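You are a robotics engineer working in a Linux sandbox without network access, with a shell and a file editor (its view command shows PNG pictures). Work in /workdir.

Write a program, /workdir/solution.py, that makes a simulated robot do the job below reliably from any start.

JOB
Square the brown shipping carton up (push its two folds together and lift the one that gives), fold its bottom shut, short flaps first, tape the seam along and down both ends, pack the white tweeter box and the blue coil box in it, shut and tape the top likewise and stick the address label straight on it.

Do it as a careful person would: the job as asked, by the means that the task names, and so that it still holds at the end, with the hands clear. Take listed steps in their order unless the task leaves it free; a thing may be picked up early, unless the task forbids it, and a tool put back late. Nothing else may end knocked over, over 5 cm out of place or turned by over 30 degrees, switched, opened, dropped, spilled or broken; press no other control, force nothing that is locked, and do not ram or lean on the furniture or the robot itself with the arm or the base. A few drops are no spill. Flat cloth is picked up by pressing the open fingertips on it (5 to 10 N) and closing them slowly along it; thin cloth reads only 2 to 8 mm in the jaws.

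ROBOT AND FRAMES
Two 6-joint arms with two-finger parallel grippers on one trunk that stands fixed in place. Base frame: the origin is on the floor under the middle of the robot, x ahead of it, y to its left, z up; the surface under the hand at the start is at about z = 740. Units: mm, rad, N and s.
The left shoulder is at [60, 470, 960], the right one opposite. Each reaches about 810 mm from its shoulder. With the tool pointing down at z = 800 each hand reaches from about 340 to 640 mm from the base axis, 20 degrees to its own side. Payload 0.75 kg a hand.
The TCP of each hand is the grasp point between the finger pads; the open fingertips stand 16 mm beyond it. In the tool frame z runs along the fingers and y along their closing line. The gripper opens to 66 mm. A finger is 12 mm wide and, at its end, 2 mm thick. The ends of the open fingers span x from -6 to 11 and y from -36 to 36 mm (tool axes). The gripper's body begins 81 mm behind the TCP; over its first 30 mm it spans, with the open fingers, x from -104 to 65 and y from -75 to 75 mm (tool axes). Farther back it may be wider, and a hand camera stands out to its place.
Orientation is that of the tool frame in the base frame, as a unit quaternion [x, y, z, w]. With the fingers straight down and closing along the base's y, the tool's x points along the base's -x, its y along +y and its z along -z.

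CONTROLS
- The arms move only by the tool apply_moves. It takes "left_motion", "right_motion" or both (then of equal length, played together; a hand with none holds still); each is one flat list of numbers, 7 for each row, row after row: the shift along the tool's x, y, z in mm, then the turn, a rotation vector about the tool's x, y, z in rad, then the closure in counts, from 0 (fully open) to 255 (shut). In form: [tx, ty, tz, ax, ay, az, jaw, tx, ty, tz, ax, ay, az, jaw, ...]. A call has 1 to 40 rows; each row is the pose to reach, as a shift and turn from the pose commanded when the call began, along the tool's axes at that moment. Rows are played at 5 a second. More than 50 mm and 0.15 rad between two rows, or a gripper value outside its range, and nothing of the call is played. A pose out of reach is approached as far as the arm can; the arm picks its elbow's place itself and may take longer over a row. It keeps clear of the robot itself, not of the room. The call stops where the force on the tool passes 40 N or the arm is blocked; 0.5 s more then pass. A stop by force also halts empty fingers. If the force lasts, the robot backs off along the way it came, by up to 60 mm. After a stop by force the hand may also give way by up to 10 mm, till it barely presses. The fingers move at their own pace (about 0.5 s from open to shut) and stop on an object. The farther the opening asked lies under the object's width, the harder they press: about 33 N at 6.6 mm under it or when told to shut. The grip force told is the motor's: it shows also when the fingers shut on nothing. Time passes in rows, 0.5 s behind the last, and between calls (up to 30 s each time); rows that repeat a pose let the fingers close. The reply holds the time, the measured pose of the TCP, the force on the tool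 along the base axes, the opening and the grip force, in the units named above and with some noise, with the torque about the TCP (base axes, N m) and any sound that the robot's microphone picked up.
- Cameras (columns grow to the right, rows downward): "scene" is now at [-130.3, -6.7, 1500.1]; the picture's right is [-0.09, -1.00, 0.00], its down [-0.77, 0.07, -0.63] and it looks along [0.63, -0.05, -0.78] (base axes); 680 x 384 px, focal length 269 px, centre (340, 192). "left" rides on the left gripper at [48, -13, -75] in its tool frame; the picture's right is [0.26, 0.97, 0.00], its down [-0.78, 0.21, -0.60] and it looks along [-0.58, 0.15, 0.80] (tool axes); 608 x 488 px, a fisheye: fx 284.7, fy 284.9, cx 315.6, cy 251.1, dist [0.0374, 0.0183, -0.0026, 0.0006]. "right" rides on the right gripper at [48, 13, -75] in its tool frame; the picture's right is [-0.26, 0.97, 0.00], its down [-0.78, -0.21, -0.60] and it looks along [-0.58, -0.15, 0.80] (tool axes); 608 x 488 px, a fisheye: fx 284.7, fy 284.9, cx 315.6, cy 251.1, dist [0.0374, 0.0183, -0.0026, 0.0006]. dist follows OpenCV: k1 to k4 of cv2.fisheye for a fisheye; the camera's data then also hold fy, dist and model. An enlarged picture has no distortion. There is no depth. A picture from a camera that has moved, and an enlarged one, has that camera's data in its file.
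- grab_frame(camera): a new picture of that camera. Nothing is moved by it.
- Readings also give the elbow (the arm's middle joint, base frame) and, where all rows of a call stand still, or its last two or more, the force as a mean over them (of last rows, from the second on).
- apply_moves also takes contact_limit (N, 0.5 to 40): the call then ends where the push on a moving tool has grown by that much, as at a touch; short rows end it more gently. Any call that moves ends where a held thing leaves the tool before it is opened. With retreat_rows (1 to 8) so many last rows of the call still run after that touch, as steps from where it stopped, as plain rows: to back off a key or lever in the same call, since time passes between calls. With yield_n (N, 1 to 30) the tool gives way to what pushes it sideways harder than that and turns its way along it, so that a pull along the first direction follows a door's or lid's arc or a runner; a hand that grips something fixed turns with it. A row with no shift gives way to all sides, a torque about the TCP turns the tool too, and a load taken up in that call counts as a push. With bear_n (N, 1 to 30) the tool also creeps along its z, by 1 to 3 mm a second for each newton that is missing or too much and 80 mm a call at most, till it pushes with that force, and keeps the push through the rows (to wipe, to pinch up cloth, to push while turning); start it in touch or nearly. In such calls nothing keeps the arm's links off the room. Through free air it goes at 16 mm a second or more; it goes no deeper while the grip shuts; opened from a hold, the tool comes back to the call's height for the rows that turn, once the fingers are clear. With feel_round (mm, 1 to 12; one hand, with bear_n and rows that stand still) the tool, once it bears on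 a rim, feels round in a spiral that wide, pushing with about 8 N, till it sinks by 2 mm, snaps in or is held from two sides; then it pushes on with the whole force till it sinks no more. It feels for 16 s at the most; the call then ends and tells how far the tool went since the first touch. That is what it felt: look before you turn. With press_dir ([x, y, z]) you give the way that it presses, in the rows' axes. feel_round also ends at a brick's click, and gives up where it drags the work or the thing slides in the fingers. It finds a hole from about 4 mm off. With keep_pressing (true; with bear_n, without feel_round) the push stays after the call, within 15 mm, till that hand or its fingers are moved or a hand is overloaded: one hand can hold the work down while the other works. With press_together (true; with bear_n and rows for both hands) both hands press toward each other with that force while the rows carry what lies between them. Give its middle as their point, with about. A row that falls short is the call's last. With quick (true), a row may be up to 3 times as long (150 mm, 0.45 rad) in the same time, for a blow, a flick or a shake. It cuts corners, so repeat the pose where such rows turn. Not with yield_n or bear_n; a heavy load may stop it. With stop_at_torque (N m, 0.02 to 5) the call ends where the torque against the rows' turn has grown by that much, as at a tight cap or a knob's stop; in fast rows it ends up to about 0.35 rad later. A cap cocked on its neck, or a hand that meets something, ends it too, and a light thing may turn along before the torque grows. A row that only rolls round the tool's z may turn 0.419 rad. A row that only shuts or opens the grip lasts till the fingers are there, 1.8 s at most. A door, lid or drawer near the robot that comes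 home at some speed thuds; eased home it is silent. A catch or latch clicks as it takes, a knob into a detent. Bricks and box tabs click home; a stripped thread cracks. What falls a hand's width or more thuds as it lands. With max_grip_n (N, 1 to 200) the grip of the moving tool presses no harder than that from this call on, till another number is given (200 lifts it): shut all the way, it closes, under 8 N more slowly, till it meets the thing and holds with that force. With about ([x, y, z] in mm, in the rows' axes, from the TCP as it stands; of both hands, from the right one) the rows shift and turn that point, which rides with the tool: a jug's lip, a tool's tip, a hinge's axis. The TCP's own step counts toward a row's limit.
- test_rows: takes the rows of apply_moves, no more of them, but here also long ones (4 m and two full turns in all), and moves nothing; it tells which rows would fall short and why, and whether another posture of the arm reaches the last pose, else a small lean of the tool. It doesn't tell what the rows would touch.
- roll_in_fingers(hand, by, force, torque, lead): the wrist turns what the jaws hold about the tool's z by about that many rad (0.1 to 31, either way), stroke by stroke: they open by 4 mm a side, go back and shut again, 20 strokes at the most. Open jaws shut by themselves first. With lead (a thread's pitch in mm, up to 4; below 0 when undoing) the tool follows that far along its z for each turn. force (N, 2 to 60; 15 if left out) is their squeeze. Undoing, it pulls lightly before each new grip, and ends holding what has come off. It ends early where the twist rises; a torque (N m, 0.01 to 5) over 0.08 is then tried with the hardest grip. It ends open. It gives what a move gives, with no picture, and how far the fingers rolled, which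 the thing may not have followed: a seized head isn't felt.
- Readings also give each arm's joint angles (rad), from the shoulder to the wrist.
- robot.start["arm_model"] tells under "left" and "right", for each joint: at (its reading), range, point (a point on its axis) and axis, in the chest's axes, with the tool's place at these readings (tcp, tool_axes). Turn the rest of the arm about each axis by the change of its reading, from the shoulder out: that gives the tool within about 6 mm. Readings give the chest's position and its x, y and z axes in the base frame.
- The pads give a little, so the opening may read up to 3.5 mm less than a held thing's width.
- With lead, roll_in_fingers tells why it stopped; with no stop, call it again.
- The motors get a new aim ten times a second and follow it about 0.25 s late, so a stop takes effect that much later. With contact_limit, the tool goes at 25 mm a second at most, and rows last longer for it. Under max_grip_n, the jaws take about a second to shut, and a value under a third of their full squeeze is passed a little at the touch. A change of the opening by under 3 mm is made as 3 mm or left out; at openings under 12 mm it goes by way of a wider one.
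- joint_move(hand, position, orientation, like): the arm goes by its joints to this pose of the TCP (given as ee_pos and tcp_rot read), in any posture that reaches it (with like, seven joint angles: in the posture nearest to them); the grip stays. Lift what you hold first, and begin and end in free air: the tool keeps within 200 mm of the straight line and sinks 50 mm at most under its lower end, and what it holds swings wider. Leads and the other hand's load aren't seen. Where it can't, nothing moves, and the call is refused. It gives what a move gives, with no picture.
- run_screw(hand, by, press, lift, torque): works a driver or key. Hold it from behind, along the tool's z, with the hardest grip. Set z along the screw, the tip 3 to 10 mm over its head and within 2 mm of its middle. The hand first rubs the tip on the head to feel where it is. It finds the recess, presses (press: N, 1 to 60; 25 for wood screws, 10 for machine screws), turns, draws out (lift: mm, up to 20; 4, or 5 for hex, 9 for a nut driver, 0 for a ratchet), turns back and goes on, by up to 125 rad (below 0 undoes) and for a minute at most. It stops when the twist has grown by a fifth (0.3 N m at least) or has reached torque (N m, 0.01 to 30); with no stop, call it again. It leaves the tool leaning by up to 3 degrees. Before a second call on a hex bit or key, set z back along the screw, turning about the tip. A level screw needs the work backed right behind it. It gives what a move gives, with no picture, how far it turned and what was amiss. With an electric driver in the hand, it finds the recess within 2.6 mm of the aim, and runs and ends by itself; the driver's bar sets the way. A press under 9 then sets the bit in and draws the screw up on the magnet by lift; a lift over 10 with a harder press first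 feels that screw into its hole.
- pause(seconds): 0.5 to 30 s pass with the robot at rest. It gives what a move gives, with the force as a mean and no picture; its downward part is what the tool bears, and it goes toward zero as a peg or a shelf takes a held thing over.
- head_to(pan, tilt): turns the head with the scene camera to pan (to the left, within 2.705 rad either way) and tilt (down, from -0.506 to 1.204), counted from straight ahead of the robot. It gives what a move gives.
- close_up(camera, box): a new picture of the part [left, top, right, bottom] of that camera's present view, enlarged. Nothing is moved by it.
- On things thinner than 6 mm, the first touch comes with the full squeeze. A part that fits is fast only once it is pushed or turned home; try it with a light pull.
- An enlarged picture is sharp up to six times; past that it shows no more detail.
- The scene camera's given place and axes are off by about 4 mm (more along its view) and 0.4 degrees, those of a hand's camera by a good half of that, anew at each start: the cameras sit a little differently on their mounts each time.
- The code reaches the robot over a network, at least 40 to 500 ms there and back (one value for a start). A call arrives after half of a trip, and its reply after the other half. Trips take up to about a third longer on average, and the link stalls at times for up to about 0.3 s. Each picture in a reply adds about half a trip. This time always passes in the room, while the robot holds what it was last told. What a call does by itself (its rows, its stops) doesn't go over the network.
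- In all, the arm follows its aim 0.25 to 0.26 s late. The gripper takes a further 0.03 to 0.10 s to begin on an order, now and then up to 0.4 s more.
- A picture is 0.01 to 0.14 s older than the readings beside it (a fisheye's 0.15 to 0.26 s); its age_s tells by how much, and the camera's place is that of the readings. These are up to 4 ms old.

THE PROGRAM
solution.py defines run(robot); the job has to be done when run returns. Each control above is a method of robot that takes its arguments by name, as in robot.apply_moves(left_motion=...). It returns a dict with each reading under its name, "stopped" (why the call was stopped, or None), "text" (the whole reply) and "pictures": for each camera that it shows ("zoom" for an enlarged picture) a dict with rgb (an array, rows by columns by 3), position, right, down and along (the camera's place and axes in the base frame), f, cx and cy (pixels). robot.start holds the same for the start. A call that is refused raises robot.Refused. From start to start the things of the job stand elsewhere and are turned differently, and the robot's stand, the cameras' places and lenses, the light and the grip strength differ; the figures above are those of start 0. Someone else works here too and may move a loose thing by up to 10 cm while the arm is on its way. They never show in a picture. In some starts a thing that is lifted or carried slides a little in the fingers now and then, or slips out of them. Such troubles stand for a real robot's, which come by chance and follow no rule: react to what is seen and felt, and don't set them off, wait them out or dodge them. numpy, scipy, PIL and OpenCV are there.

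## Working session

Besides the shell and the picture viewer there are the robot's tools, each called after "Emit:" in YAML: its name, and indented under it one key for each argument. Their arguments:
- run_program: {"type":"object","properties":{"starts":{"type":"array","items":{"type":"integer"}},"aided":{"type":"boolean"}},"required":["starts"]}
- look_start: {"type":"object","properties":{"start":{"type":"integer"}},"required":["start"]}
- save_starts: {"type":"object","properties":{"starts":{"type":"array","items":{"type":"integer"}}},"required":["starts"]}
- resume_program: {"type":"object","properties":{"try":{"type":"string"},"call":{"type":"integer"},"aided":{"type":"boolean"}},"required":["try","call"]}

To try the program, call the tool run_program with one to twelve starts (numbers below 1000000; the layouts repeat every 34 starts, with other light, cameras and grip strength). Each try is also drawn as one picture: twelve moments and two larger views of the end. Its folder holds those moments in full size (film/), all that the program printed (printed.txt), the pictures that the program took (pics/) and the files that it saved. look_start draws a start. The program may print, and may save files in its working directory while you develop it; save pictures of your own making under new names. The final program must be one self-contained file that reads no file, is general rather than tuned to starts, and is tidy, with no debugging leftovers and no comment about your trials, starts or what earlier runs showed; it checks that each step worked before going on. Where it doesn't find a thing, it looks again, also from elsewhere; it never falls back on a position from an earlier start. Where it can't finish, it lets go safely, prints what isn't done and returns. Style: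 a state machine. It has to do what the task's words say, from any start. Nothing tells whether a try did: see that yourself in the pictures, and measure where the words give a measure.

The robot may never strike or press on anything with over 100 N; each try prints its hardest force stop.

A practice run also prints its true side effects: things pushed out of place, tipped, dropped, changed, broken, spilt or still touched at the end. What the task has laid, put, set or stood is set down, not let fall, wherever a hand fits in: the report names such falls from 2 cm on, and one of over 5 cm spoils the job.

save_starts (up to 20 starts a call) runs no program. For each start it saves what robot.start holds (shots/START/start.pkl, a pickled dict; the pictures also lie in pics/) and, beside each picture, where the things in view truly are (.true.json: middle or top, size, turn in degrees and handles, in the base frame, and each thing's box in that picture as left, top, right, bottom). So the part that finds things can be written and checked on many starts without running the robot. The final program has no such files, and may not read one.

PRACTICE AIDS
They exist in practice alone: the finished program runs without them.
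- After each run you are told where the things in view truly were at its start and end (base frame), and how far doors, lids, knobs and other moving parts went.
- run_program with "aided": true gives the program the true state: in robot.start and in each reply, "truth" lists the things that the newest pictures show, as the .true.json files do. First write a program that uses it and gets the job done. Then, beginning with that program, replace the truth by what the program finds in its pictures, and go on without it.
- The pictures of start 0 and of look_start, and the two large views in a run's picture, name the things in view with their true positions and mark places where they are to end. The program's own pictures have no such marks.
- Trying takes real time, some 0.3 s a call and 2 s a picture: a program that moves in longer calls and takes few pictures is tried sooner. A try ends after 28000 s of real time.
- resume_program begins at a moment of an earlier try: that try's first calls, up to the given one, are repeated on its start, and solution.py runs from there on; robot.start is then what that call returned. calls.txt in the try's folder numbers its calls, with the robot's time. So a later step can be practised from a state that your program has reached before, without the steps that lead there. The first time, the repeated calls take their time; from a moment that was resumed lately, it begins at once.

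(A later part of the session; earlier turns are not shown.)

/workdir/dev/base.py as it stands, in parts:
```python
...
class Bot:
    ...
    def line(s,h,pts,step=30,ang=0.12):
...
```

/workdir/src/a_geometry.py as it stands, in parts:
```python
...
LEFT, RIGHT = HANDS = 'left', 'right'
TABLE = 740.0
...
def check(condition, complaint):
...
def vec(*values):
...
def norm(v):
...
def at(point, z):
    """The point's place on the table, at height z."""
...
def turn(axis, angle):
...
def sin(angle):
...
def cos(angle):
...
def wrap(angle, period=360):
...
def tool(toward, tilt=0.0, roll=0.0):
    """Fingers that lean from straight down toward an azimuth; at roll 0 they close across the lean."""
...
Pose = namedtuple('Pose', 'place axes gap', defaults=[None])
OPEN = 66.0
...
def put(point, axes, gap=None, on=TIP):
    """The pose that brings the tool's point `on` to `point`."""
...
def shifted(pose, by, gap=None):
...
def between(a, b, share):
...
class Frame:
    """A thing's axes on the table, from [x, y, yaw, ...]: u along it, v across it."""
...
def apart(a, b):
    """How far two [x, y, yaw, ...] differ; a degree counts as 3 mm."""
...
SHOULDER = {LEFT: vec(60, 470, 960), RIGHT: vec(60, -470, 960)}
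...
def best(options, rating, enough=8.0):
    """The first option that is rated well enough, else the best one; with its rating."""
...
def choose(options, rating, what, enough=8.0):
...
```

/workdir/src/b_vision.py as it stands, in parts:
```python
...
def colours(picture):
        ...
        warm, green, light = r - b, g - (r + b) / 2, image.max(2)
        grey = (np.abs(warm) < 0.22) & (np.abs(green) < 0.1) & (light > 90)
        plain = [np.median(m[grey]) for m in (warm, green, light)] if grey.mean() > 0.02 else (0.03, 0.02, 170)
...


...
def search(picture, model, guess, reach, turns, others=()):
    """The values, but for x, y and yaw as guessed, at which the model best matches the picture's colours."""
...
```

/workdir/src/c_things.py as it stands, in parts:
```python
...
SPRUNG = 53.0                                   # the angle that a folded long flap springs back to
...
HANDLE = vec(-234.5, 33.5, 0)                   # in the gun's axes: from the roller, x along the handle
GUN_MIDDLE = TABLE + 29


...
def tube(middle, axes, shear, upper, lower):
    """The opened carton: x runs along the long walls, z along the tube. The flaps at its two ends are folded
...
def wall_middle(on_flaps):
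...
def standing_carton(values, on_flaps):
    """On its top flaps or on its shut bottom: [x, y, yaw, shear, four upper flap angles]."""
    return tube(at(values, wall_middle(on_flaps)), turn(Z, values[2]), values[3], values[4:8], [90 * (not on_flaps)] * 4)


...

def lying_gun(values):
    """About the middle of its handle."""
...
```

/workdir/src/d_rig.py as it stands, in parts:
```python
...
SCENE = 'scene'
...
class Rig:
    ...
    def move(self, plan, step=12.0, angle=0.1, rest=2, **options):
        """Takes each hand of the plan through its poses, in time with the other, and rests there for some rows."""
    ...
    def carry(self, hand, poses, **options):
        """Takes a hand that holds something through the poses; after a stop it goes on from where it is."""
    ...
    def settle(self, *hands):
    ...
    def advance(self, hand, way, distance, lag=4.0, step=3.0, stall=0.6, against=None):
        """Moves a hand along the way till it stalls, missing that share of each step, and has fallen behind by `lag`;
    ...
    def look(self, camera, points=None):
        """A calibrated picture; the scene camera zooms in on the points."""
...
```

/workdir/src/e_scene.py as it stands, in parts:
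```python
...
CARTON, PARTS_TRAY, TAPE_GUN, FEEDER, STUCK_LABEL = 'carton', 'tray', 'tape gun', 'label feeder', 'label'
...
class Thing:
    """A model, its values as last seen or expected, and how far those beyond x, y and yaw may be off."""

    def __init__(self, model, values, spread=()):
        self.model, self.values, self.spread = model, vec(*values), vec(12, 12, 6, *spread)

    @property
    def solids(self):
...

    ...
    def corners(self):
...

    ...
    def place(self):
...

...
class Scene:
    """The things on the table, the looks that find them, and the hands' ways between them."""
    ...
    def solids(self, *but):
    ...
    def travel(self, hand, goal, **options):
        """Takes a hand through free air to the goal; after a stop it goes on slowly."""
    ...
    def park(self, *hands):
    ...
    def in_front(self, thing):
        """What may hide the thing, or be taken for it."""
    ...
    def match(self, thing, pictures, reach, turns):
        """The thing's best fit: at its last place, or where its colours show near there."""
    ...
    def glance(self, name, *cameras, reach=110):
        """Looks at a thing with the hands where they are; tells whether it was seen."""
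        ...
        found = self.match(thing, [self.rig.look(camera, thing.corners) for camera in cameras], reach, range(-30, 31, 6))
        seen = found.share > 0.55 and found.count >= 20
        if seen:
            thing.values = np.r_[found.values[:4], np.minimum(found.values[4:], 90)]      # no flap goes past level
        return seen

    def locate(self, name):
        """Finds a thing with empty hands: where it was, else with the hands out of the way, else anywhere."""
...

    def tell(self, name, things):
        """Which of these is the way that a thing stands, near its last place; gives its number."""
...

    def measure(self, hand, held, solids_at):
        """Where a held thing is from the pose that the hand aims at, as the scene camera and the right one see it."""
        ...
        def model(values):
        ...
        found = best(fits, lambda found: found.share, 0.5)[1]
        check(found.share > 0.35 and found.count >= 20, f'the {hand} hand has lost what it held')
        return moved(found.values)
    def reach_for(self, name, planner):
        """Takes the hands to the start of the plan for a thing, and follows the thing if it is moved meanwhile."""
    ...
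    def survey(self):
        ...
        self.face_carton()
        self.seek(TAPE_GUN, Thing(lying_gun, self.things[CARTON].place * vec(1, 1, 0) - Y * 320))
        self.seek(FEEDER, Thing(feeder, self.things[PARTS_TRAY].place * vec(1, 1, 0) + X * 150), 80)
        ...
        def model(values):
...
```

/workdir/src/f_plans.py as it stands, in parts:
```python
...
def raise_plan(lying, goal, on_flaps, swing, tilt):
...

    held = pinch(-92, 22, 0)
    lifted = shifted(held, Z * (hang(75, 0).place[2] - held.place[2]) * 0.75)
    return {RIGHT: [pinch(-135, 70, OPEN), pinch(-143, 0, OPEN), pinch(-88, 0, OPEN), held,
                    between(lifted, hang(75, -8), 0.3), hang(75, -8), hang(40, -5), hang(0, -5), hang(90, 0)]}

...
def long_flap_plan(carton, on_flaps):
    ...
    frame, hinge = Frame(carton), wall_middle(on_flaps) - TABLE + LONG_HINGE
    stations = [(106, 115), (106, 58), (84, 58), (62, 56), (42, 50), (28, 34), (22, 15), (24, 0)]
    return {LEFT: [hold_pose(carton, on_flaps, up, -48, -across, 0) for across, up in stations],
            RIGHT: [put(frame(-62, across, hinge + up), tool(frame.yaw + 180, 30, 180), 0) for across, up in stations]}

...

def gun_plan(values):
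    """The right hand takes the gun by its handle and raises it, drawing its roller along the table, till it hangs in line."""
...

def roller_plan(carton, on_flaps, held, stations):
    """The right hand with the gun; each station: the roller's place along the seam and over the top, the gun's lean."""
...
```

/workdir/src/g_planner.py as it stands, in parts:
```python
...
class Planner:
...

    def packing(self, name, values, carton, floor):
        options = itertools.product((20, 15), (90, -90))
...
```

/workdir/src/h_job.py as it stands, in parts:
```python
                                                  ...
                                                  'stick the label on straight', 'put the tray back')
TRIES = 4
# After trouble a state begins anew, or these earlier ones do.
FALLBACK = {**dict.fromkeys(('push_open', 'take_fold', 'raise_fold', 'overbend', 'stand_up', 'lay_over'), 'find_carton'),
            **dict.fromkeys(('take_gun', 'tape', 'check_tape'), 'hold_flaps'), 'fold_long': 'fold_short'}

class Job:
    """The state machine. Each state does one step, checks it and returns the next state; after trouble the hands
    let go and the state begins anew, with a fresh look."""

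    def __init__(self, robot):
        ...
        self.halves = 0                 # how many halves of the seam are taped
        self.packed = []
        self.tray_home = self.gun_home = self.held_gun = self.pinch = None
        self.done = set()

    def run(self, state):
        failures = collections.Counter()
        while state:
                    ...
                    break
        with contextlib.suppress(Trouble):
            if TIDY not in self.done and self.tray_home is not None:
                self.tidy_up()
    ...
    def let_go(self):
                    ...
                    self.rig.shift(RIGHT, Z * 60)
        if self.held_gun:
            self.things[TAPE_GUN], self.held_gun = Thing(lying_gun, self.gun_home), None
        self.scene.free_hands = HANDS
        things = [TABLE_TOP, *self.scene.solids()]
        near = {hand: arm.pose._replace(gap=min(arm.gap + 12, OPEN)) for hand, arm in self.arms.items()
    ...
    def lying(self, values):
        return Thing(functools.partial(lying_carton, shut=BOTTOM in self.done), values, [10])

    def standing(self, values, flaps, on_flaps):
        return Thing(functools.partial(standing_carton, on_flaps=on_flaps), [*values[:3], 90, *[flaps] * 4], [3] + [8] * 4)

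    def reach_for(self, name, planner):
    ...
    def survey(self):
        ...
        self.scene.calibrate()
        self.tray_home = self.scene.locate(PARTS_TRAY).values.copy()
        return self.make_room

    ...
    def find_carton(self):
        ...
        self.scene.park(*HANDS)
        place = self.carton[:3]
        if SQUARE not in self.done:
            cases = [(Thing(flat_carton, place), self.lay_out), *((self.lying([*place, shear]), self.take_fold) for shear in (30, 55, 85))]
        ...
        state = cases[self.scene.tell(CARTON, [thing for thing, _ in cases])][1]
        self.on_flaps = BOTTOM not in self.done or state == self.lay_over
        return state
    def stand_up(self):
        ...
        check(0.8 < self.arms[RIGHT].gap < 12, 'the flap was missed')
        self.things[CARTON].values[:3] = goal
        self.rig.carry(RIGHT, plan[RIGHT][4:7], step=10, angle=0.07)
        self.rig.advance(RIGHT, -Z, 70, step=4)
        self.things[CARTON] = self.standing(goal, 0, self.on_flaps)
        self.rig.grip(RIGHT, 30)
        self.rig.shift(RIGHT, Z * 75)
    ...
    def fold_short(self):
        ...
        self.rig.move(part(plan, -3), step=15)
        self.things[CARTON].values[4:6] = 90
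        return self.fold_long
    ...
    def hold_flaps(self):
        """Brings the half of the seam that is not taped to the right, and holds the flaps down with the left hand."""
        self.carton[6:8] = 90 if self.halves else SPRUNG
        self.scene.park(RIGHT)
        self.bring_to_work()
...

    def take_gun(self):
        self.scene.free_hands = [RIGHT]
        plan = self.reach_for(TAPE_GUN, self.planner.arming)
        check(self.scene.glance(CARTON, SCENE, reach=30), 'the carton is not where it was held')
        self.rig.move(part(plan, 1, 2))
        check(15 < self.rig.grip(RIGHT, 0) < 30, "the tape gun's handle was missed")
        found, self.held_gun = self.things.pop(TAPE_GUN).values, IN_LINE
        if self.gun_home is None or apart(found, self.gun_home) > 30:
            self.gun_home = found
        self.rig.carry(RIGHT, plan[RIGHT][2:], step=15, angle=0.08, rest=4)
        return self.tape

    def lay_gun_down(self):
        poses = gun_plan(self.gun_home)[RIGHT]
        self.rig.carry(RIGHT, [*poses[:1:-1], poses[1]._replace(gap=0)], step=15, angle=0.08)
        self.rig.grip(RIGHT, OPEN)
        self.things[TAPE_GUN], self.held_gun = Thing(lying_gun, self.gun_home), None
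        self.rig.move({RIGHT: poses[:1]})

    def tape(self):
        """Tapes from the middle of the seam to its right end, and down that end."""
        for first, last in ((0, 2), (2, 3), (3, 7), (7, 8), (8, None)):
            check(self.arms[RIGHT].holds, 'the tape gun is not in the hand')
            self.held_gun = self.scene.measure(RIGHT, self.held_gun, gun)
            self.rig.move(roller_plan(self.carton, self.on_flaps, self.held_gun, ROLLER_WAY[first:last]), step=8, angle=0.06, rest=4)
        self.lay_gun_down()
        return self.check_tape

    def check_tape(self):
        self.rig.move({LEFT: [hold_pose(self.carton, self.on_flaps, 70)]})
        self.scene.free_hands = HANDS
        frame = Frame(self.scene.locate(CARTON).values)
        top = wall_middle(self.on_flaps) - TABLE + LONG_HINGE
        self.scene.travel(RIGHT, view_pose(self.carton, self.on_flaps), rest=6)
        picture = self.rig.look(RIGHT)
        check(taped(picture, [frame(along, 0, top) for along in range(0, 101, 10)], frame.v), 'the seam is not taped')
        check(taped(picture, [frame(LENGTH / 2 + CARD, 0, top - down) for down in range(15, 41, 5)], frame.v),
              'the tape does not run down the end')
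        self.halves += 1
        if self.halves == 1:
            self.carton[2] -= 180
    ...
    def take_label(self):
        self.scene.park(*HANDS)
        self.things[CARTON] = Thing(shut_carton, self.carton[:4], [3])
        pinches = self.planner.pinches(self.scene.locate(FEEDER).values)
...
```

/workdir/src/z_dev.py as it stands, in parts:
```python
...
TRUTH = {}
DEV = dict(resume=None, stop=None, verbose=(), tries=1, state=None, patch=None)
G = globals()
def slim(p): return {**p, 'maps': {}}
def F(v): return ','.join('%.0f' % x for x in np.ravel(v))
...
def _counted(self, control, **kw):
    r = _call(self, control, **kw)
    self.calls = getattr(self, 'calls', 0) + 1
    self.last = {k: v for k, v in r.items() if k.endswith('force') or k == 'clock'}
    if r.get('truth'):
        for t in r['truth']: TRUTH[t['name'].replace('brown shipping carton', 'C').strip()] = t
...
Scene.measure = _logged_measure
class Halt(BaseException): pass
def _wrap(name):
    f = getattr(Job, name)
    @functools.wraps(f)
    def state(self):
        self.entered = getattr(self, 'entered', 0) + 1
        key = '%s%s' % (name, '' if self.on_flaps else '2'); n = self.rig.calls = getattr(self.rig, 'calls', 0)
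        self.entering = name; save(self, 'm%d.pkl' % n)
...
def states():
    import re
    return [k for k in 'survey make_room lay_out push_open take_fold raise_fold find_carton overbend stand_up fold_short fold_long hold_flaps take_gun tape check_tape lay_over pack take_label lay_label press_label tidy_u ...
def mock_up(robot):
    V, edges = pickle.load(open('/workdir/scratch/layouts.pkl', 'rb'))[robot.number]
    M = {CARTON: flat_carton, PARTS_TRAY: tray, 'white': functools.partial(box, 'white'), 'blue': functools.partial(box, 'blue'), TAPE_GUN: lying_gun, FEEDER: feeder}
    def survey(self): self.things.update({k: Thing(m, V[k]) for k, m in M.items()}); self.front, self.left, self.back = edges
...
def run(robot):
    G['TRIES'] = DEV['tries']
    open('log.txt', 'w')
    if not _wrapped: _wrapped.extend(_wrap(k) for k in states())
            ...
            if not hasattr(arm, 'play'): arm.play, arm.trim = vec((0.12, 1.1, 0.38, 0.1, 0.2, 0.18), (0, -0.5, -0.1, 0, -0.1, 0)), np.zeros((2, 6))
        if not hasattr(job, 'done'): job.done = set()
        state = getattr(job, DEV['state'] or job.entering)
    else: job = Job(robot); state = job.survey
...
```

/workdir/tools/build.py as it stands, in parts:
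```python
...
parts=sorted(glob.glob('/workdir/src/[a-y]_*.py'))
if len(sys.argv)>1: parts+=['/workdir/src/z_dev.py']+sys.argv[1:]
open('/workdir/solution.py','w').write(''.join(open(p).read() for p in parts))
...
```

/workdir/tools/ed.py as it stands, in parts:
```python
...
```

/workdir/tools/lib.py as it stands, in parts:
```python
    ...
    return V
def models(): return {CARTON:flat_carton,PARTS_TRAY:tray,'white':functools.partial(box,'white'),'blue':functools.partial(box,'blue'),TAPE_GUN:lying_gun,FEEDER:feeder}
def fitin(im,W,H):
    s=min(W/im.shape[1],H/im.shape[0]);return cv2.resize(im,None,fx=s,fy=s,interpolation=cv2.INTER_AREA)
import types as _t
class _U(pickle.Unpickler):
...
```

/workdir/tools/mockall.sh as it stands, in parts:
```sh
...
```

```bash
cd /workdir/tools; cp -r ../src ../scratch/src_108b; python3 - <<'E'
from ed import *
# a: standing carton without shear; flap angles are fitted but not remembered
sub(C,'''    """On its top flaps or on its shut bottom: [x, y, yaw, shear, four upper flap angles]."""
    return tube(at(values, wall_middle(on_flaps)), turn(Z, values[2]), values[3], values[4:8], [90 * (not on_flaps)] * 4)
''','''    """On its top flaps or on its shut bottom: [x, y, yaw, four upper flap angles]."""
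    return tube(at(values, wall_middle(on_flaps)), turn(Z, values[2]), 90, values[3:7], [90 * (not on_flaps)] * 4)
''')
sub(E,'''    """A model, its values as last seen or expected, and how far those beyond x, y and yaw may be off."""

    def __init__(self, model, values, spread=()):
        self.model, self.values, self.spread = model, vec(*values), vec(12, 12, 6, *spread)
''','''    """A model, its values as last seen or expected, and how far those beyond x, y and yaw may be off. Only so many
    values are kept from a look; the others stay as expected."""

    def __init__(self, model, values, spread=(), kept=3):
        self.model, self.values, self.spread, self.kept = model, vec(*values), vec(12, 12, 6, *spread), kept

    def update(self, seen):
        self.values = np.r_[seen[:self.kept], self.values[self.kept:]]
''')
sub(E,'''        seen = found.share > 0.55 and found.count >= 20
        if seen:
            thing.values = np.r_[found.values[:4], np.minimum(found.values[4:], 90)]      # no flap goes past level
''','''        seen = found.share > 0.5 and found.count >= 20
        if seen:
            thing.update(found.values)
''')
cut(E,'    def tell(self','    def measure(','''    def tell(self, name, things, reach, turns):
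        """Which of these is the way that a thing rests, near its last place; gives its number."""
        picture, self.things[name] = self.rig.look(SCENE), things[0]
        others, ratings = self.in_front(things[0]), []
        for thing in things:
            self.things[name] = thing
            thing.values = search(picture, thing.model, thing.values, reach, range(-turns, turns + 1, 8), others)
            found = self.match(thing, [self.rig.look(SCENE, thing.corners)], 30, range(-8, 9, 4))
            thing.update(found.values)
            ratings.append(found.share ** 3 * found.count if found.share > 0.5 else 0)
        self.things[name] = things[np.argmax(ratings)]
        check(max(ratings), f'the {name} cannot be found')
        return np.argmax(ratings)

''')
sub(E,'found.share > 0.35 and','found.share > 0.3 and')
sub(B,'(np.abs(warm) < 0.22)','(np.abs(warm - 0.1) < 0.26)')
sub(J,'values, [10])','values, [10], 4)')
sub(J,'''    def standing(self, values, flaps, on_flaps):
        return Thing(functools.partial(standing_carton, on_flaps=on_flaps), [*values[:3], 90, *[flaps] * 4], [3] + [8] * 4)
''','''    def standing(self, values, on_flaps, short=0, long=0):
        return Thing(functools.partial(standing_carton, on_flaps=on_flaps), [*values[:3], short, short, long, long], [8] * 4)
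''')
cut(J,'''        place = self.carton[:3]
        if SQUARE not in self.done:''','''        self.on_flaps = BOTTOM not in self.done or''','''        place, upended = self.carton[:3], BOTTOM not in self.done
        if SQUARE not in self.done:
            cases = [(Thing(flat_carton, place), self.lay_out), *((self.lying([*place, shear]), self.take_fold) for shear in (30, 55, 85))]
        elif upended or PACK in self.done:
            cases = [(self.standing(place, upended), self.fold_short), (self.lying([*place, 90]), self.stand_up),
                     *((self.standing(place, upended, 90, long), self.fold_long) for long in (0, SPRUNG))]
        else:
            cases = [(self.standing(place, False), self.pack), (self.lying([*place, 90]), self.stand_up),
                     (self.standing(place, True, 90, 90), self.lay_over)]
        state = cases[self.scene.tell(CARTON, [thing for thing, _ in cases], 200, 48)][1]
''')
sub(J,'self.on_flaps = BOTTOM not in self.done or state','self.on_flaps = upended or state')
sub(J,'''        self.things[CARTON].values[:3] = goal
        self.rig.carry(RIGHT, plan[RIGHT][4:7], step=10, angle=0.07)
        self.rig.advance(RIGHT, -Z, 70, step=4)
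        self.things[CARTON] = self.standing(goal, 0, self.on_flaps)
''','''        self.things[CARTON] = self.standing(goal, self.on_flaps)
        self.rig.carry(RIGHT, plan[RIGHT][4:7], step=10, angle=0.07)
        self.rig.advance(RIGHT, -Z, 70, step=4)
''')
sub(J,'self.things[CARTON].values[4:6] = 90','self.carton[3:5] = 90')
sub(J,'self.carton[6:8] = 90 if','self.carton[5:7] = 90 if')
sub(J,'''        self.carton[6:8] = 90
''','''        self.carton[5:7] = 90
''')
sub(J,'Thing(shut_carton, self.carton[:4], [3])','Thing(shut_carton, self.carton[:3])')
# d, e
sub(P,'''    held = pinch(-92, 22, 0)
    lifted = shifted(held, Z * (hang(75, 0).place[2] - held.place[2]) * 0.75)
''','''    held, high = pinch(-92, 22, 0), hang(75 if on_flaps else 110, -8)
    lifted = shifted(held, Z * (high.place[2] - held.place[2]) * 0.75)
''')
sub(P,'between(lifted, hang(75, -8), 0.3), hang(75, -8),','between(lifted, high, 0.3), high,')
sub(P,'''    stations = [(106, 115), (106, 58), (84, 58), (62, 56), (42, 50), (28, 34), (22, 15), (24, 0)]
    return {LEFT: [hold_pose(carton, on_flaps, up, -48, -across, 0) for across, up in stations],
''','''    stations = [(118, 115), (118, 58), (84, 58), (62, 56), (42, 50), (28, 34), (22, 15), (24, 0)]
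    return {LEFT: [hold_pose(carton, on_flaps, up, -48, -min(across, 106), 0) for across, up in stations],
''')
# g: the gun's rests
cut(C,'def lying_gun(values)',None,'''def resting_gun(values, roll=0.0, pitch=0.0):
    """About the middle of its handle."""
    axes = turn(Z, values[2]) @ turn(Y, pitch) @ turn(X, roll)
    lowest = min(corners(solid)[:, 2].min() for solid in gun(-axes @ HANDLE, axes))
    return gun(at(values, TABLE - lowest) - axes @ HANDLE, axes)
''')
sub(C,'GUN_MIDDLE = TABLE + 29\n','GUN_RESTS = [(0, 0), (180, 0), (-90, -20.6), (-90, 49.4)]       # roll and pitch: on either side, or upright on the tape\n')
sub(E,'Thing(lying_gun,','Thing(resting_gun,')
cut(P,'def gun_plan(values)','def roller_plan','''def gun_plan(values, roll=0, draw=None):
    """The right hand takes the gun by its handle and raises it, drawing its roller along the table, till it hangs in line."""
    frame, draw = Frame(values), draw or np.clip(norm((values - SHOULDER[RIGHT])[:2]) - 280, 30, 170)
    arc = [Pose(frame(245 - 245 * cos(rise) + 28 * sin(rise) - draw * min(rise / 40, 1), 0, 245 * sin(rise) + 28 * cos(rise)),
                tool(frame.yaw, tilt, roll), 0) for rise, tilt in ((0, 0), (15, 0), (30, 5), (40, 20), (48, 41), (62, 28), (76, 13))]
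    return {RIGHT: [shifted(arc[0], Z * 90, OPEN), shifted(arc[0], 0, OPEN), *arc[1:], shifted(arc[-1], Z * 40),
                    Pose(vec(430, -560, 1130), tool(frame.yaw, 10, roll), 0)]}


def topple_plan(tape, way, toward, tilt):
    """The shut right fingertips push the upright gun over, by the top of its roll of tape."""
    stations = [(-75, 200), (-75, 80), (25, 80), (15, 200)]
    return {RIGHT: [put(at(tape, TABLE + up) + way * along, tool(toward, tilt), 0) for along, up in stations]}


''')
sub(G,'''    def packing(self''','''    def fetching(self, values, roll):
        """The way to take up the gun wherever it lies."""
        return self.suit(functools.partial(gun_plan, values, roll), [(None,), (110,), (180,), (250,), (320,), (30,)], TAPE_GUN)

    def toppling(self, gun):
        """The way to push the upright gun over: onto its plate, if there is room on that side."""
        frame, tape = Frame(gun.values), gun.solids[0].place

        def plan(side):
            fall, edge = turn(frame.u, 90 * side), at(tape, TABLE) - frame.v * side * 26
            fallen = [solid._replace(place=edge + fall @ (solid.place - edge), axes=fall @ solid.axes) for solid in gun.solids]
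            options = itertools.product(frame.yaw + vec(0, 180, 90, -90), (0, 20, 35))
            rating, push = self.suit(functools.partial(topple_plan, tape, -frame.v * side), options, TAPE_GUN)
            return min(rating, self.free(fallen, TAPE_GUN) + 10, (fallen[0].place[0] - self.scene.front) / 2), push

        return best(map(plan, (1, -1)), lambda rated: rated[0], 2)[1]

    def packing(self''')
sub(J,"""TRIES = 4
""","""TRIES = 6
""")
cut(J,"FALLBACK = {","\n\nclass Job","""FALLBACK = {**dict.fromkeys(('push_open', 'take_fold', 'raise_fold', 'overbend', 'stand_up', 'fold_short', 'fold_long', 'lay_over'),
                            'find_carton'),
            **dict.fromkeys(('take_gun', 'tape', 'topple_gun', 'fetch_gun'), 'find_gun'), 'check_tape': 'hold_flaps'}
""")
sub(J,'''        self.packed = []
        self.tray_home = self.gun_home = self.held_gun = self.pinch = None
''','''        self.stroked = False            # tape has been laid, but not looked at
        self.packed = []
        self.tray_home = self.gun_home = self.gun_roll = self.held_gun = self.way_down = self.pinch = None
''')
cut(J,'''        failures = collections.Counter()''','''        with contextlib.suppress(Trouble):
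            if TIDY''','''        tries = collections.Counter()
        while state:
            step = state.__name__, self.on_flaps, self.halves, len(self.packed)
            tries[step] += 1
            if tries[step] > TRIES:
                break
            try:
                state = state()
            except Trouble as trouble:
                print(f'{state.__name__}: {trouble}')
                self.let_go()
                state = getattr(self, FALLBACK.get(state.__name__, state.__name__))
''')
sub(J,'''        if self.held_gun:
            self.things[TAPE_GUN], self.held_gun = Thing(lying_gun, self.gun_home), None
        self.scene.free_hands = HANDS
''','''        self.held_gun, self.scene.free_hands = None, HANDS
''')
sub(J,'''        self.tray_home = self.scene.locate(PARTS_TRAY).values.copy()
''','''        self.tray_home, self.gun_home = (self.scene.locate(name).values.copy() for name in (PARTS_TRAY, TAPE_GUN))
''')
cut(J,'    def take_gun(self):','    def check_tape(self)','''    def take_gun(self):
        self.scene.free_hands = [RIGHT]
        plan = self.reach_for(TAPE_GUN, self.planner.arming)
        check(self.scene.glance(CARTON, SCENE, reach=30), 'the carton is not where it was held')
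        if apart(self.things[TAPE_GUN].values, self.gun_home) > 50:
            self.gun_home = self.things[TAPE_GUN].values
        self.raise_gun(plan, gun_plan(self.gun_home))
        return self.tape

    def raise_gun(self, plan, way_down):
        self.rig.move({RIGHT: [shifted(plan[RIGHT][1], Z * 15)]})
        self.rig.settle(RIGHT)
        self.rig.move(part(plan, 1, 2), step=5)
        check(15 < self.rig.grip(RIGHT, 0) < 30, "the tape gun's handle was missed")
        del self.things[TAPE_GUN]
        self.held_gun, self.way_down = IN_LINE, way_down[RIGHT][::-1]
        self.rig.carry(RIGHT, plan[RIGHT][2:], step=15, angle=0.08, rest=4)

    def lay_gun_down(self):
        *arc, down, above = self.way_down
        for poses in (arc[:2], arc[2:5], [*arc[5:], down._replace(gap=0)]):
            self.rig.carry(RIGHT, poses, step=15, angle=0.08)
            check(self.arms[RIGHT].holds, 'the tape gun has slipped from the hand')
        self.rig.grip(RIGHT, OPEN)
        self.things[TAPE_GUN], self.held_gun = Thing(resting_gun, self.gun_home), None
        self.rig.move({RIGHT: [above]})

    def tape(self):
        """Tapes from the middle of the seam to its right end, and down that end."""
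        for first, last in ((0, 2), (2, 3), (3, 7), (7, 8), (8, None)):
            check(self.arms[RIGHT].holds, 'the tape gun is not in the hand')
            self.held_gun = self.scene.measure(RIGHT, self.held_gun, gun)
            self.rig.move(roller_plan(self.carton, self.on_flaps, self.held_gun, ROLLER_WAY[first:last]), step=8, angle=0.06, rest=4)
        self.stroked = True
        self.lay_gun_down()
        self.rig.move({LEFT: [hold_pose(self.carton, self.on_flaps, 70)]})
        self.scene.free_hands = HANDS
        return self.check_tape

    def find_gun(self):
        """Looks how the gun has come to rest, in case it has slipped from the hand."""
        self.scene.park(*HANDS)
        cases = [Thing(functools.partial(resting_gun, roll=roll, pitch=pitch), self.gun_home) for roll, pitch in GUN_RESTS]
        self.gun_roll, upright = GUN_RESTS[self.scene.tell(TAPE_GUN, cases, 330, 180)]
        gun = self.things[TAPE_GUN]
        gun.values[2] = wrap(gun.yaw)
        if upright:
            return self.topple_gun
        if self.gun_roll or apart(gun.values, self.gun_home) > 40:
            return self.fetch_gun
        return self.check_tape if self.stroked else self.hold_flaps

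    def topple_gun(self):
        plan = self.reach_for(TAPE_GUN, lambda _: self.planner.toppling(self.things[TAPE_GUN]))
        self.rig.move(part(plan, 1), step=8)
        return self.find_gun

    def fetch_gun(self):
        """Takes the gun up and lays it on its plate: in its place, or turned if the wrist cannot do it in one go."""
        def ways(roll, swing):
            return (self.planner.fetching(self.things[TAPE_GUN].values, roll),
                    self.planner.fetching(self.gun_home + Z * swing, (roll + self.gun_roll) % 360))

        options = [(roll % 360, swing) for swing in (0, 45, -45, 90, -90) for roll in (self.gun_roll, self.gun_roll + 180)]
        roll, swing = choose(options, lambda option: min(rating for rating, _ in ways(*option)), 'take the tape gun', 2)
        way_down = ways(roll, swing)[1][1]
        self.raise_gun(self.reach_for(TAPE_GUN, lambda values: self.planner.fetching(values, roll)), way_down)
        self.scene.travel(RIGHT, self.way_down[0])
        self.lay_gun_down()
        return self.find_gun

''')
sub(J,'''        self.rig.move({LEFT: [hold_pose(self.carton, self.on_flaps, 70)]})
        self.scene.free_hands = HANDS
        frame = Frame(self.scene.locate(CARTON).values)
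''','''        self.stroked = False
        frame = Frame(self.scene.locate(CARTON).values)
''')
Z='z_dev.py'
sub(Z,"press_label tidy_up'","press_label tidy_up find_gun topple_gun fetch_gun'")
sub(Z,'TAPE_GUN: lying_gun','TAPE_GUN: resting_gun')
sub(Z,"    G['TRIES'] = DEV['tries']\n","")
sub(Z,"class Halt(BaseException): pass\n","""class Halt(BaseException): pass
_let_go = Job.let_go
def _counted_let_go(self):
    _let_go(self); DEV['tries'] -= 1
    if DEV['tries'] <= 0: raise Halt
Job.let_go = _counted_let_go
""")
sub(Z,"    self.calls = getattr(self, 'calls', 0) + 1\n","    self.calls = getattr(self, 'calls', 0) + 1\n    if 'out of reach' in r.get('text', ''): log('  TEXT', self.calls, repr(r['text'][:700]))\n")
sub(Z,"        if not hasattr(job, 'done'): job.done = set()\n","""        if not hasattr(job, 'stroked'):
            job.stroked, job.gun_roll, job.way_down = False, None, None
            for k, t in job.things.items():
                t.kept = 4 if getattr(t.model, 'func', 0) is lying_carton else 3
                if getattr(t.model, 'func', 0) is standing_carton: t.values, t.spread = np.delete(t.values, 3), np.delete(t.spread, 3)
                if t.model is shut_carton: t.values, t.spread = t.values[:3], t.spread[:3]
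            if job.gun_home is None: job.gun_home = job.things[TAPE_GUN].values.copy()
            if job.held_gun: job.way_down = gun_plan(job.gun_home)[RIGHT][::-1]
""")
sub(Z,"G = globals()\n","G = globals(); lying_gun = resting_gun\n")
E
cd /workdir; sed -i 's/TAPE_GUN:lying_gun/TAPE_GUN:resting_gun/; s/^import types as _t/lying_gun=resting_gun\nimport types as _t/' tools/lib.py; cat tools/mock.py; cat x/b.py x/full.py; grep -n "lying_gun\|GUN_MIDDLE" src/*
```

```text
"""kinematic dry run of solution.py: python3 tools/mock.py START..."""
import sys,pickle,runpy,json,os,glob,numpy as np
from scipy.spatial.transform import Rotation as Rot
G=runpy.run_path('/workdir/solution.py');forward,inverse,Pose,HANDS=[G[k] for k in ('forward','inverse','Pose','HANDS')]
class Mock:
    mock=True
    class Refused(Exception): pass
    def __init__(s,n):
        s.number=n;s.start=pickle.load(open(f'/workdir/shots/{n}/start.pkl','rb'));s.st=dict(s.start);s.n=0;s.rows=0;s.pics=0;s.st['stopped']=None
    def out(s): s.n+=1;return dict(s.st)
    def apply_moves(s,**k):
        for h in HANDS:
            if h+'_motion' in k:
                r=np.array(k[h+'_motion']).reshape(-1,7);P=forward(h,np.delete(s.st[h+'_joint angles'],2));x=r[-1]
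                assert len(r)<=40 and (r[:,6]>=0).all() and (r[:,6]<=255).all()
                assert np.linalg.norm(np.diff(np.vstack([[0]*3,r[:,:3]]),axis=0),axis=1).max()<50
                s.st[h+'_joint angles']=list(np.insert(inverse(h,Pose(P.place+P.axes@x[:3],P.axes@Rot.from_rotvec(x[3:6]).as_matrix())),2,0));s.st[h+'_finger_gap']=66*(1-x[6]/255)
        s.rows+=len(r);return s.out()
    def joint_move(s,**k): return s.out()
    def pause(s,**k): return s.out()
    head_to=pause
    def grab_frame(s,**k): s.pics+=1;return s.out()
    def close_up(s,**k): r=s.grab_frame();r['pictures']={'zoom':r['pictures']['scene']};return r
os.chdir('/workdir/scratch')
for n in (sys.argv[1:] if sys.argv[1]!='all' else range(34)):
    m=Mock(int(n));G['run'](m);print('mock',n,'calls',m.n,'rows',m.rows,'pics',m.pics)
DEV.update(tries=1)
DEV.update(tries=3)
src/z_dev.py:8:G = globals(); lying_gun = resting_gun
```

```bash
cd /workdir/tools; python3 - <<'E'
from ed import *
cut(J,'''        for poses in (arc[:2], arc[2:5]''','''        self.rig.grip(RIGHT, OPEN)
        self.things[TAPE_GUN], self.held_gun = Thing(resting_gun''','''        self.rig.carry(RIGHT, [*arc, down._replace(gap=0)], step=15, angle=0.08)
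''')
E
cat > /workdir/scratch/fetchcov.py <<'E'
import sys; sys.path.insert(0,'/workdir/tools')
from lib import *
rng=np.random.default_rng(int(sys.argv[1]))
print([F(LAY[n][0][TAPE_GUN]) for n in range(34)] if sys.argv[1]=='0' else '')
for it in range(24):
    n=int(rng.integers(34)); sc,pl=scene_of(n); home=sc.things[TAPE_GUN].values
    sc.things[CARTON]=Thing(functools.partial(standing_carton,on_flaps=True),[345,-185,-92,90,90,90,90],[8]*4)
    v=home+vec(*rng.uniform(-70,70,2),rng.uniform(-180,180)); v[2]=wrap(v[2]); rest=GUN_RESTS[it%4]
    g=sc.things[TAPE_GUN]=Thing(functools.partial(resting_gun,roll=rest[0],pitch=rest[1]),v)
    if pl.free(g.solids,TAPE_GUN)<0 or g.solids[0].place[0]<sc.front: continue
    t=time.time()
    if rest[1]:
        r,p=pl.toppling(g); side=np.sign((p[RIGHT][1].place-p[RIGHT][2].place)@Frame(v).v); print(n,F(v),rest,'topple %.0f side %d'%(r,side),'%.1fs'%(time.time()-t))
    else:
        def ways(roll,swing): return pl.fetching(v,roll),pl.fetching(home+Z*swing,(roll+rest[0])%360)
        opts=[(roll%360,swing) for swing in (0,45,-45,90,-90) for roll in (rest[0],rest[0]+180)]
        r,o=best(opts,lambda o:min(r for r,_ in ways(*o)),2); print(n,F(v),rest,'fetch %.0f'%r,o,[round(w[0]) for w in ways(*o)],'%.1fs'%(time.time()-t))
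E
cd /workdir; (python3 scratch/fetchcov.py 0 > scratch/o0.txt & python3 scratch/fetchcov.py 1 > scratch/o1.txt; wait); cat scratch/o0.txt scratch/o1.txt
```

```text
['342,-677,0', '386,-674,0', '421,-625,-11', '308,-673,6', '254,-748,5', '489,-668,-2', '394,-742,23', '382,-716,17', '372,-703,7', '328,-655,10', '382,-695,21', '454,-750,25', '286,-729,19', '313,-652,2', '384,-772,10', '331,-727,8', '353,-650,-14', '338,-680,5', '325,-746,14', '388,-730,5', '324,-658,-9', '360,-706,15', '329,-683,3', '394,-705,10', '444,-676,-13', '338,-730,5', '389,-705,-1', '371,-628,10', '321,-614,-11', '360,-673,-7', '386,-709,3', '384,-749,15', '315,-661,-2', '338,-728,5']
21 404,-648,53 (180, 0) fetch 24 (180, 0) [24, 29] 0.1s
33 344,-667,119 (-90, -20.6) topple 9 side 1 0.1s
26 344,-654,14 (0, 0) fetch 25 (0, 0) [25, 31] 0.1s
0 366,-656,42 (-90, -20.6) topple 22 side 1 0.0s
12 307,-703,-21 (0, 0) fetch 11 (0, 0) [17, 11] 0.1s
23 343,-674,19 (180, 0) fetch 14 (180, 0) [14, 30] 0.1s
10 362,-685,-43 (-90, 49.4) topple 37 side 1 0.0s
24 422,-691,128 (0, 0) fetch 9 (0, 0) [9, 15] 0.2s
12 326,-765,155 (-90, -20.6) topple -3 side 1 0.2s
28 259,-637,-137 (-90, 49.4) topple -6 side -1 0.1s
29 401,-711,-168 (0, 0) fetch 8 (0, 0) [8, 22] 0.2s
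21 332,-682,-93 (-90, -20.6) topple 21 side 1 0.0s
19 450,-749,-137 (-90, 49.4) topple 9 side 1 0.0s
21 360,-716,58 (180, 0) fetch 23 (180, 0) [23, 29] 0.1s
11 517,-756,118 (-90, -20.6) topple 11 side 1 0.0s
33 338,-724,108 (-90, 49.4) topple 13 side 1 0.0s

16 416,-700,147 (0, 0) fetch 7 (180, 45) [7, 18] 0.3s
8 379,-769,98 (-90, -20.6) topple 23 side 1 0.0s
13 319,-676,105 (-90, 49.4) topple 9 side 1 0.0s
4 247,-799,-30 (0, 0) fetch 0 (0, 0) [0, 2] 1.2s
10 341,-728,111 (180, 0) fetch 12 (180, 0) [12, 29] 0.0s
9 359,-649,-70 (-90, 49.4) topple 31 side 1 0.0s
24 510,-673,-151 (0, 0) fetch 10 (0, 0) [10, 15] 0.1s
5 506,-629,39 (180, 0) fetch 22 (180, 0) [26, 22] 0.0s
26 325,-701,-16 (-90, -20.6) topple 30 side 1 0.0s
31 323,-729,142 (-90, 49.4) topple 9 side 1 0.0s
7 349,-669,20 (0, 0) fetch 27 (0, 0) [27, 30] 0.0s
20 326,-623,-136 (180, 0) fetch 12 (180, 0) [12, 19] 0.0s
18 351,-706,-97 (-90, -20.6) topple 19 side 1 0.0s
27 413,-671,-141 (-90, 49.4) topple 28 side 1 0.0s
7 433,-664,7 (0, 0) fetch 30 (0, 0) [31, 30] 0.0s
29 328,-742,45 (180, 0) fetch 16 (180, 0) [16, 22] 0.0s
8 419,-733,-96 (-90, -20.6) topple 16 side 1 0.0s
24 464,-633,154 (-90, 49.4) topple 40 side 1 0.0s
30 383,-654,-25 (0, 0) fetch 7 (0, 0) [7, 31] 0.1s
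5 502,-735,60 (180, 0) fetch 12 (180, 0) [12, 22] 0.0s
15 377,-673,65 (-90, -20.6) topple 15 side -1 0.0s
31 348,-711,-89 (-90, 49.4) topple 23 side -1 0.0s
```

```bash
cd /workdir; cat > x/drop.py <<'E'
def drop_test(self):
    self.drops = getattr(self, 'drops', 0) + 1
    if self.drops > 4:
        if type(self.rig.robot).__name__ != 'Mock': far_test(self)
        raise Halt
    plan = self.reach_for(TAPE_GUN, self.planner.arming)
    self.raise_gun(plan, gun_plan(self.gun_home))
    k = [3, 2, 4, 1][self.drops - 1]
    self.rig.carry(RIGHT, self.way_down[:k], step=15, angle=0.08)
    log('DROP', k)
    with contextlib.suppress(Stopped): self.rig.grip(RIGHT, OPEN)
    self.held_gun = None
    return self.find_gun
def far_test(self):
    self.scene.travel(RIGHT, Pose(vec(560, -620, 1000), tool(0, 20), OPEN))
    r = self.rig.robot
    ax = self.arms[RIGHT].sent.axes
    rows = [float(x) for k in range(1, 9) for x in (*(ax.T @ X * 30 * k), 0, 0, 0, 0)]
    a = r.apply_moves(right_motion=rows); print('\nFAR', a['stopped'], a['text'][:900])
    a = r.apply_moves(right_motion=[0.0] * 21); print('\nZERO', a['stopped'], a['text'][:500])
    rows = [float(x) for k in range(1, 5) for x in (*(ax.T @ X * -25 * k), 0, 0, 0, 0)]
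    a = r.apply_moves(right_motion=rows); print('\nBACK', a['stopped'], a['right_ee_pos'])
drop_test.__name__ = 'make_room'
Job.make_room = drop_test
Job.hold_flaps = lambda self: self.make_room
Job.hold_flaps.__name__ = 'hold_flaps'
_tell = Scene.tell
def _t(self, name, things, *a):
    try: return _tell(self, name, things, *a)
    finally:
        TRUTH.clear(); self.rig.look(SCENE); g = TRUTH.get('red tape gun', {}); t = self.things[name]
        log('TELL', t.model.keywords, F(t.values), 'true', g.get('handles'), g.get('yaw'), g.get('tilt'))
Scene.tell = _t
DEV.update(tries=4)
E
python3 tools/build.py x/b.py; tools/mockall.sh 0 6 19 31; python3 tools/build.py x/drop.py
```

```text
ok0(373) ok6(376) ok31(377) ok19(391) 
```

```bash
cd /workdir; echo "TRIES = 40" >> x/drop.py; python3 tools/build.py x/drop.py; python3 -c "import runpy; runpy.run_path('solution.py'); print('ok')"
```

```text
ok
```

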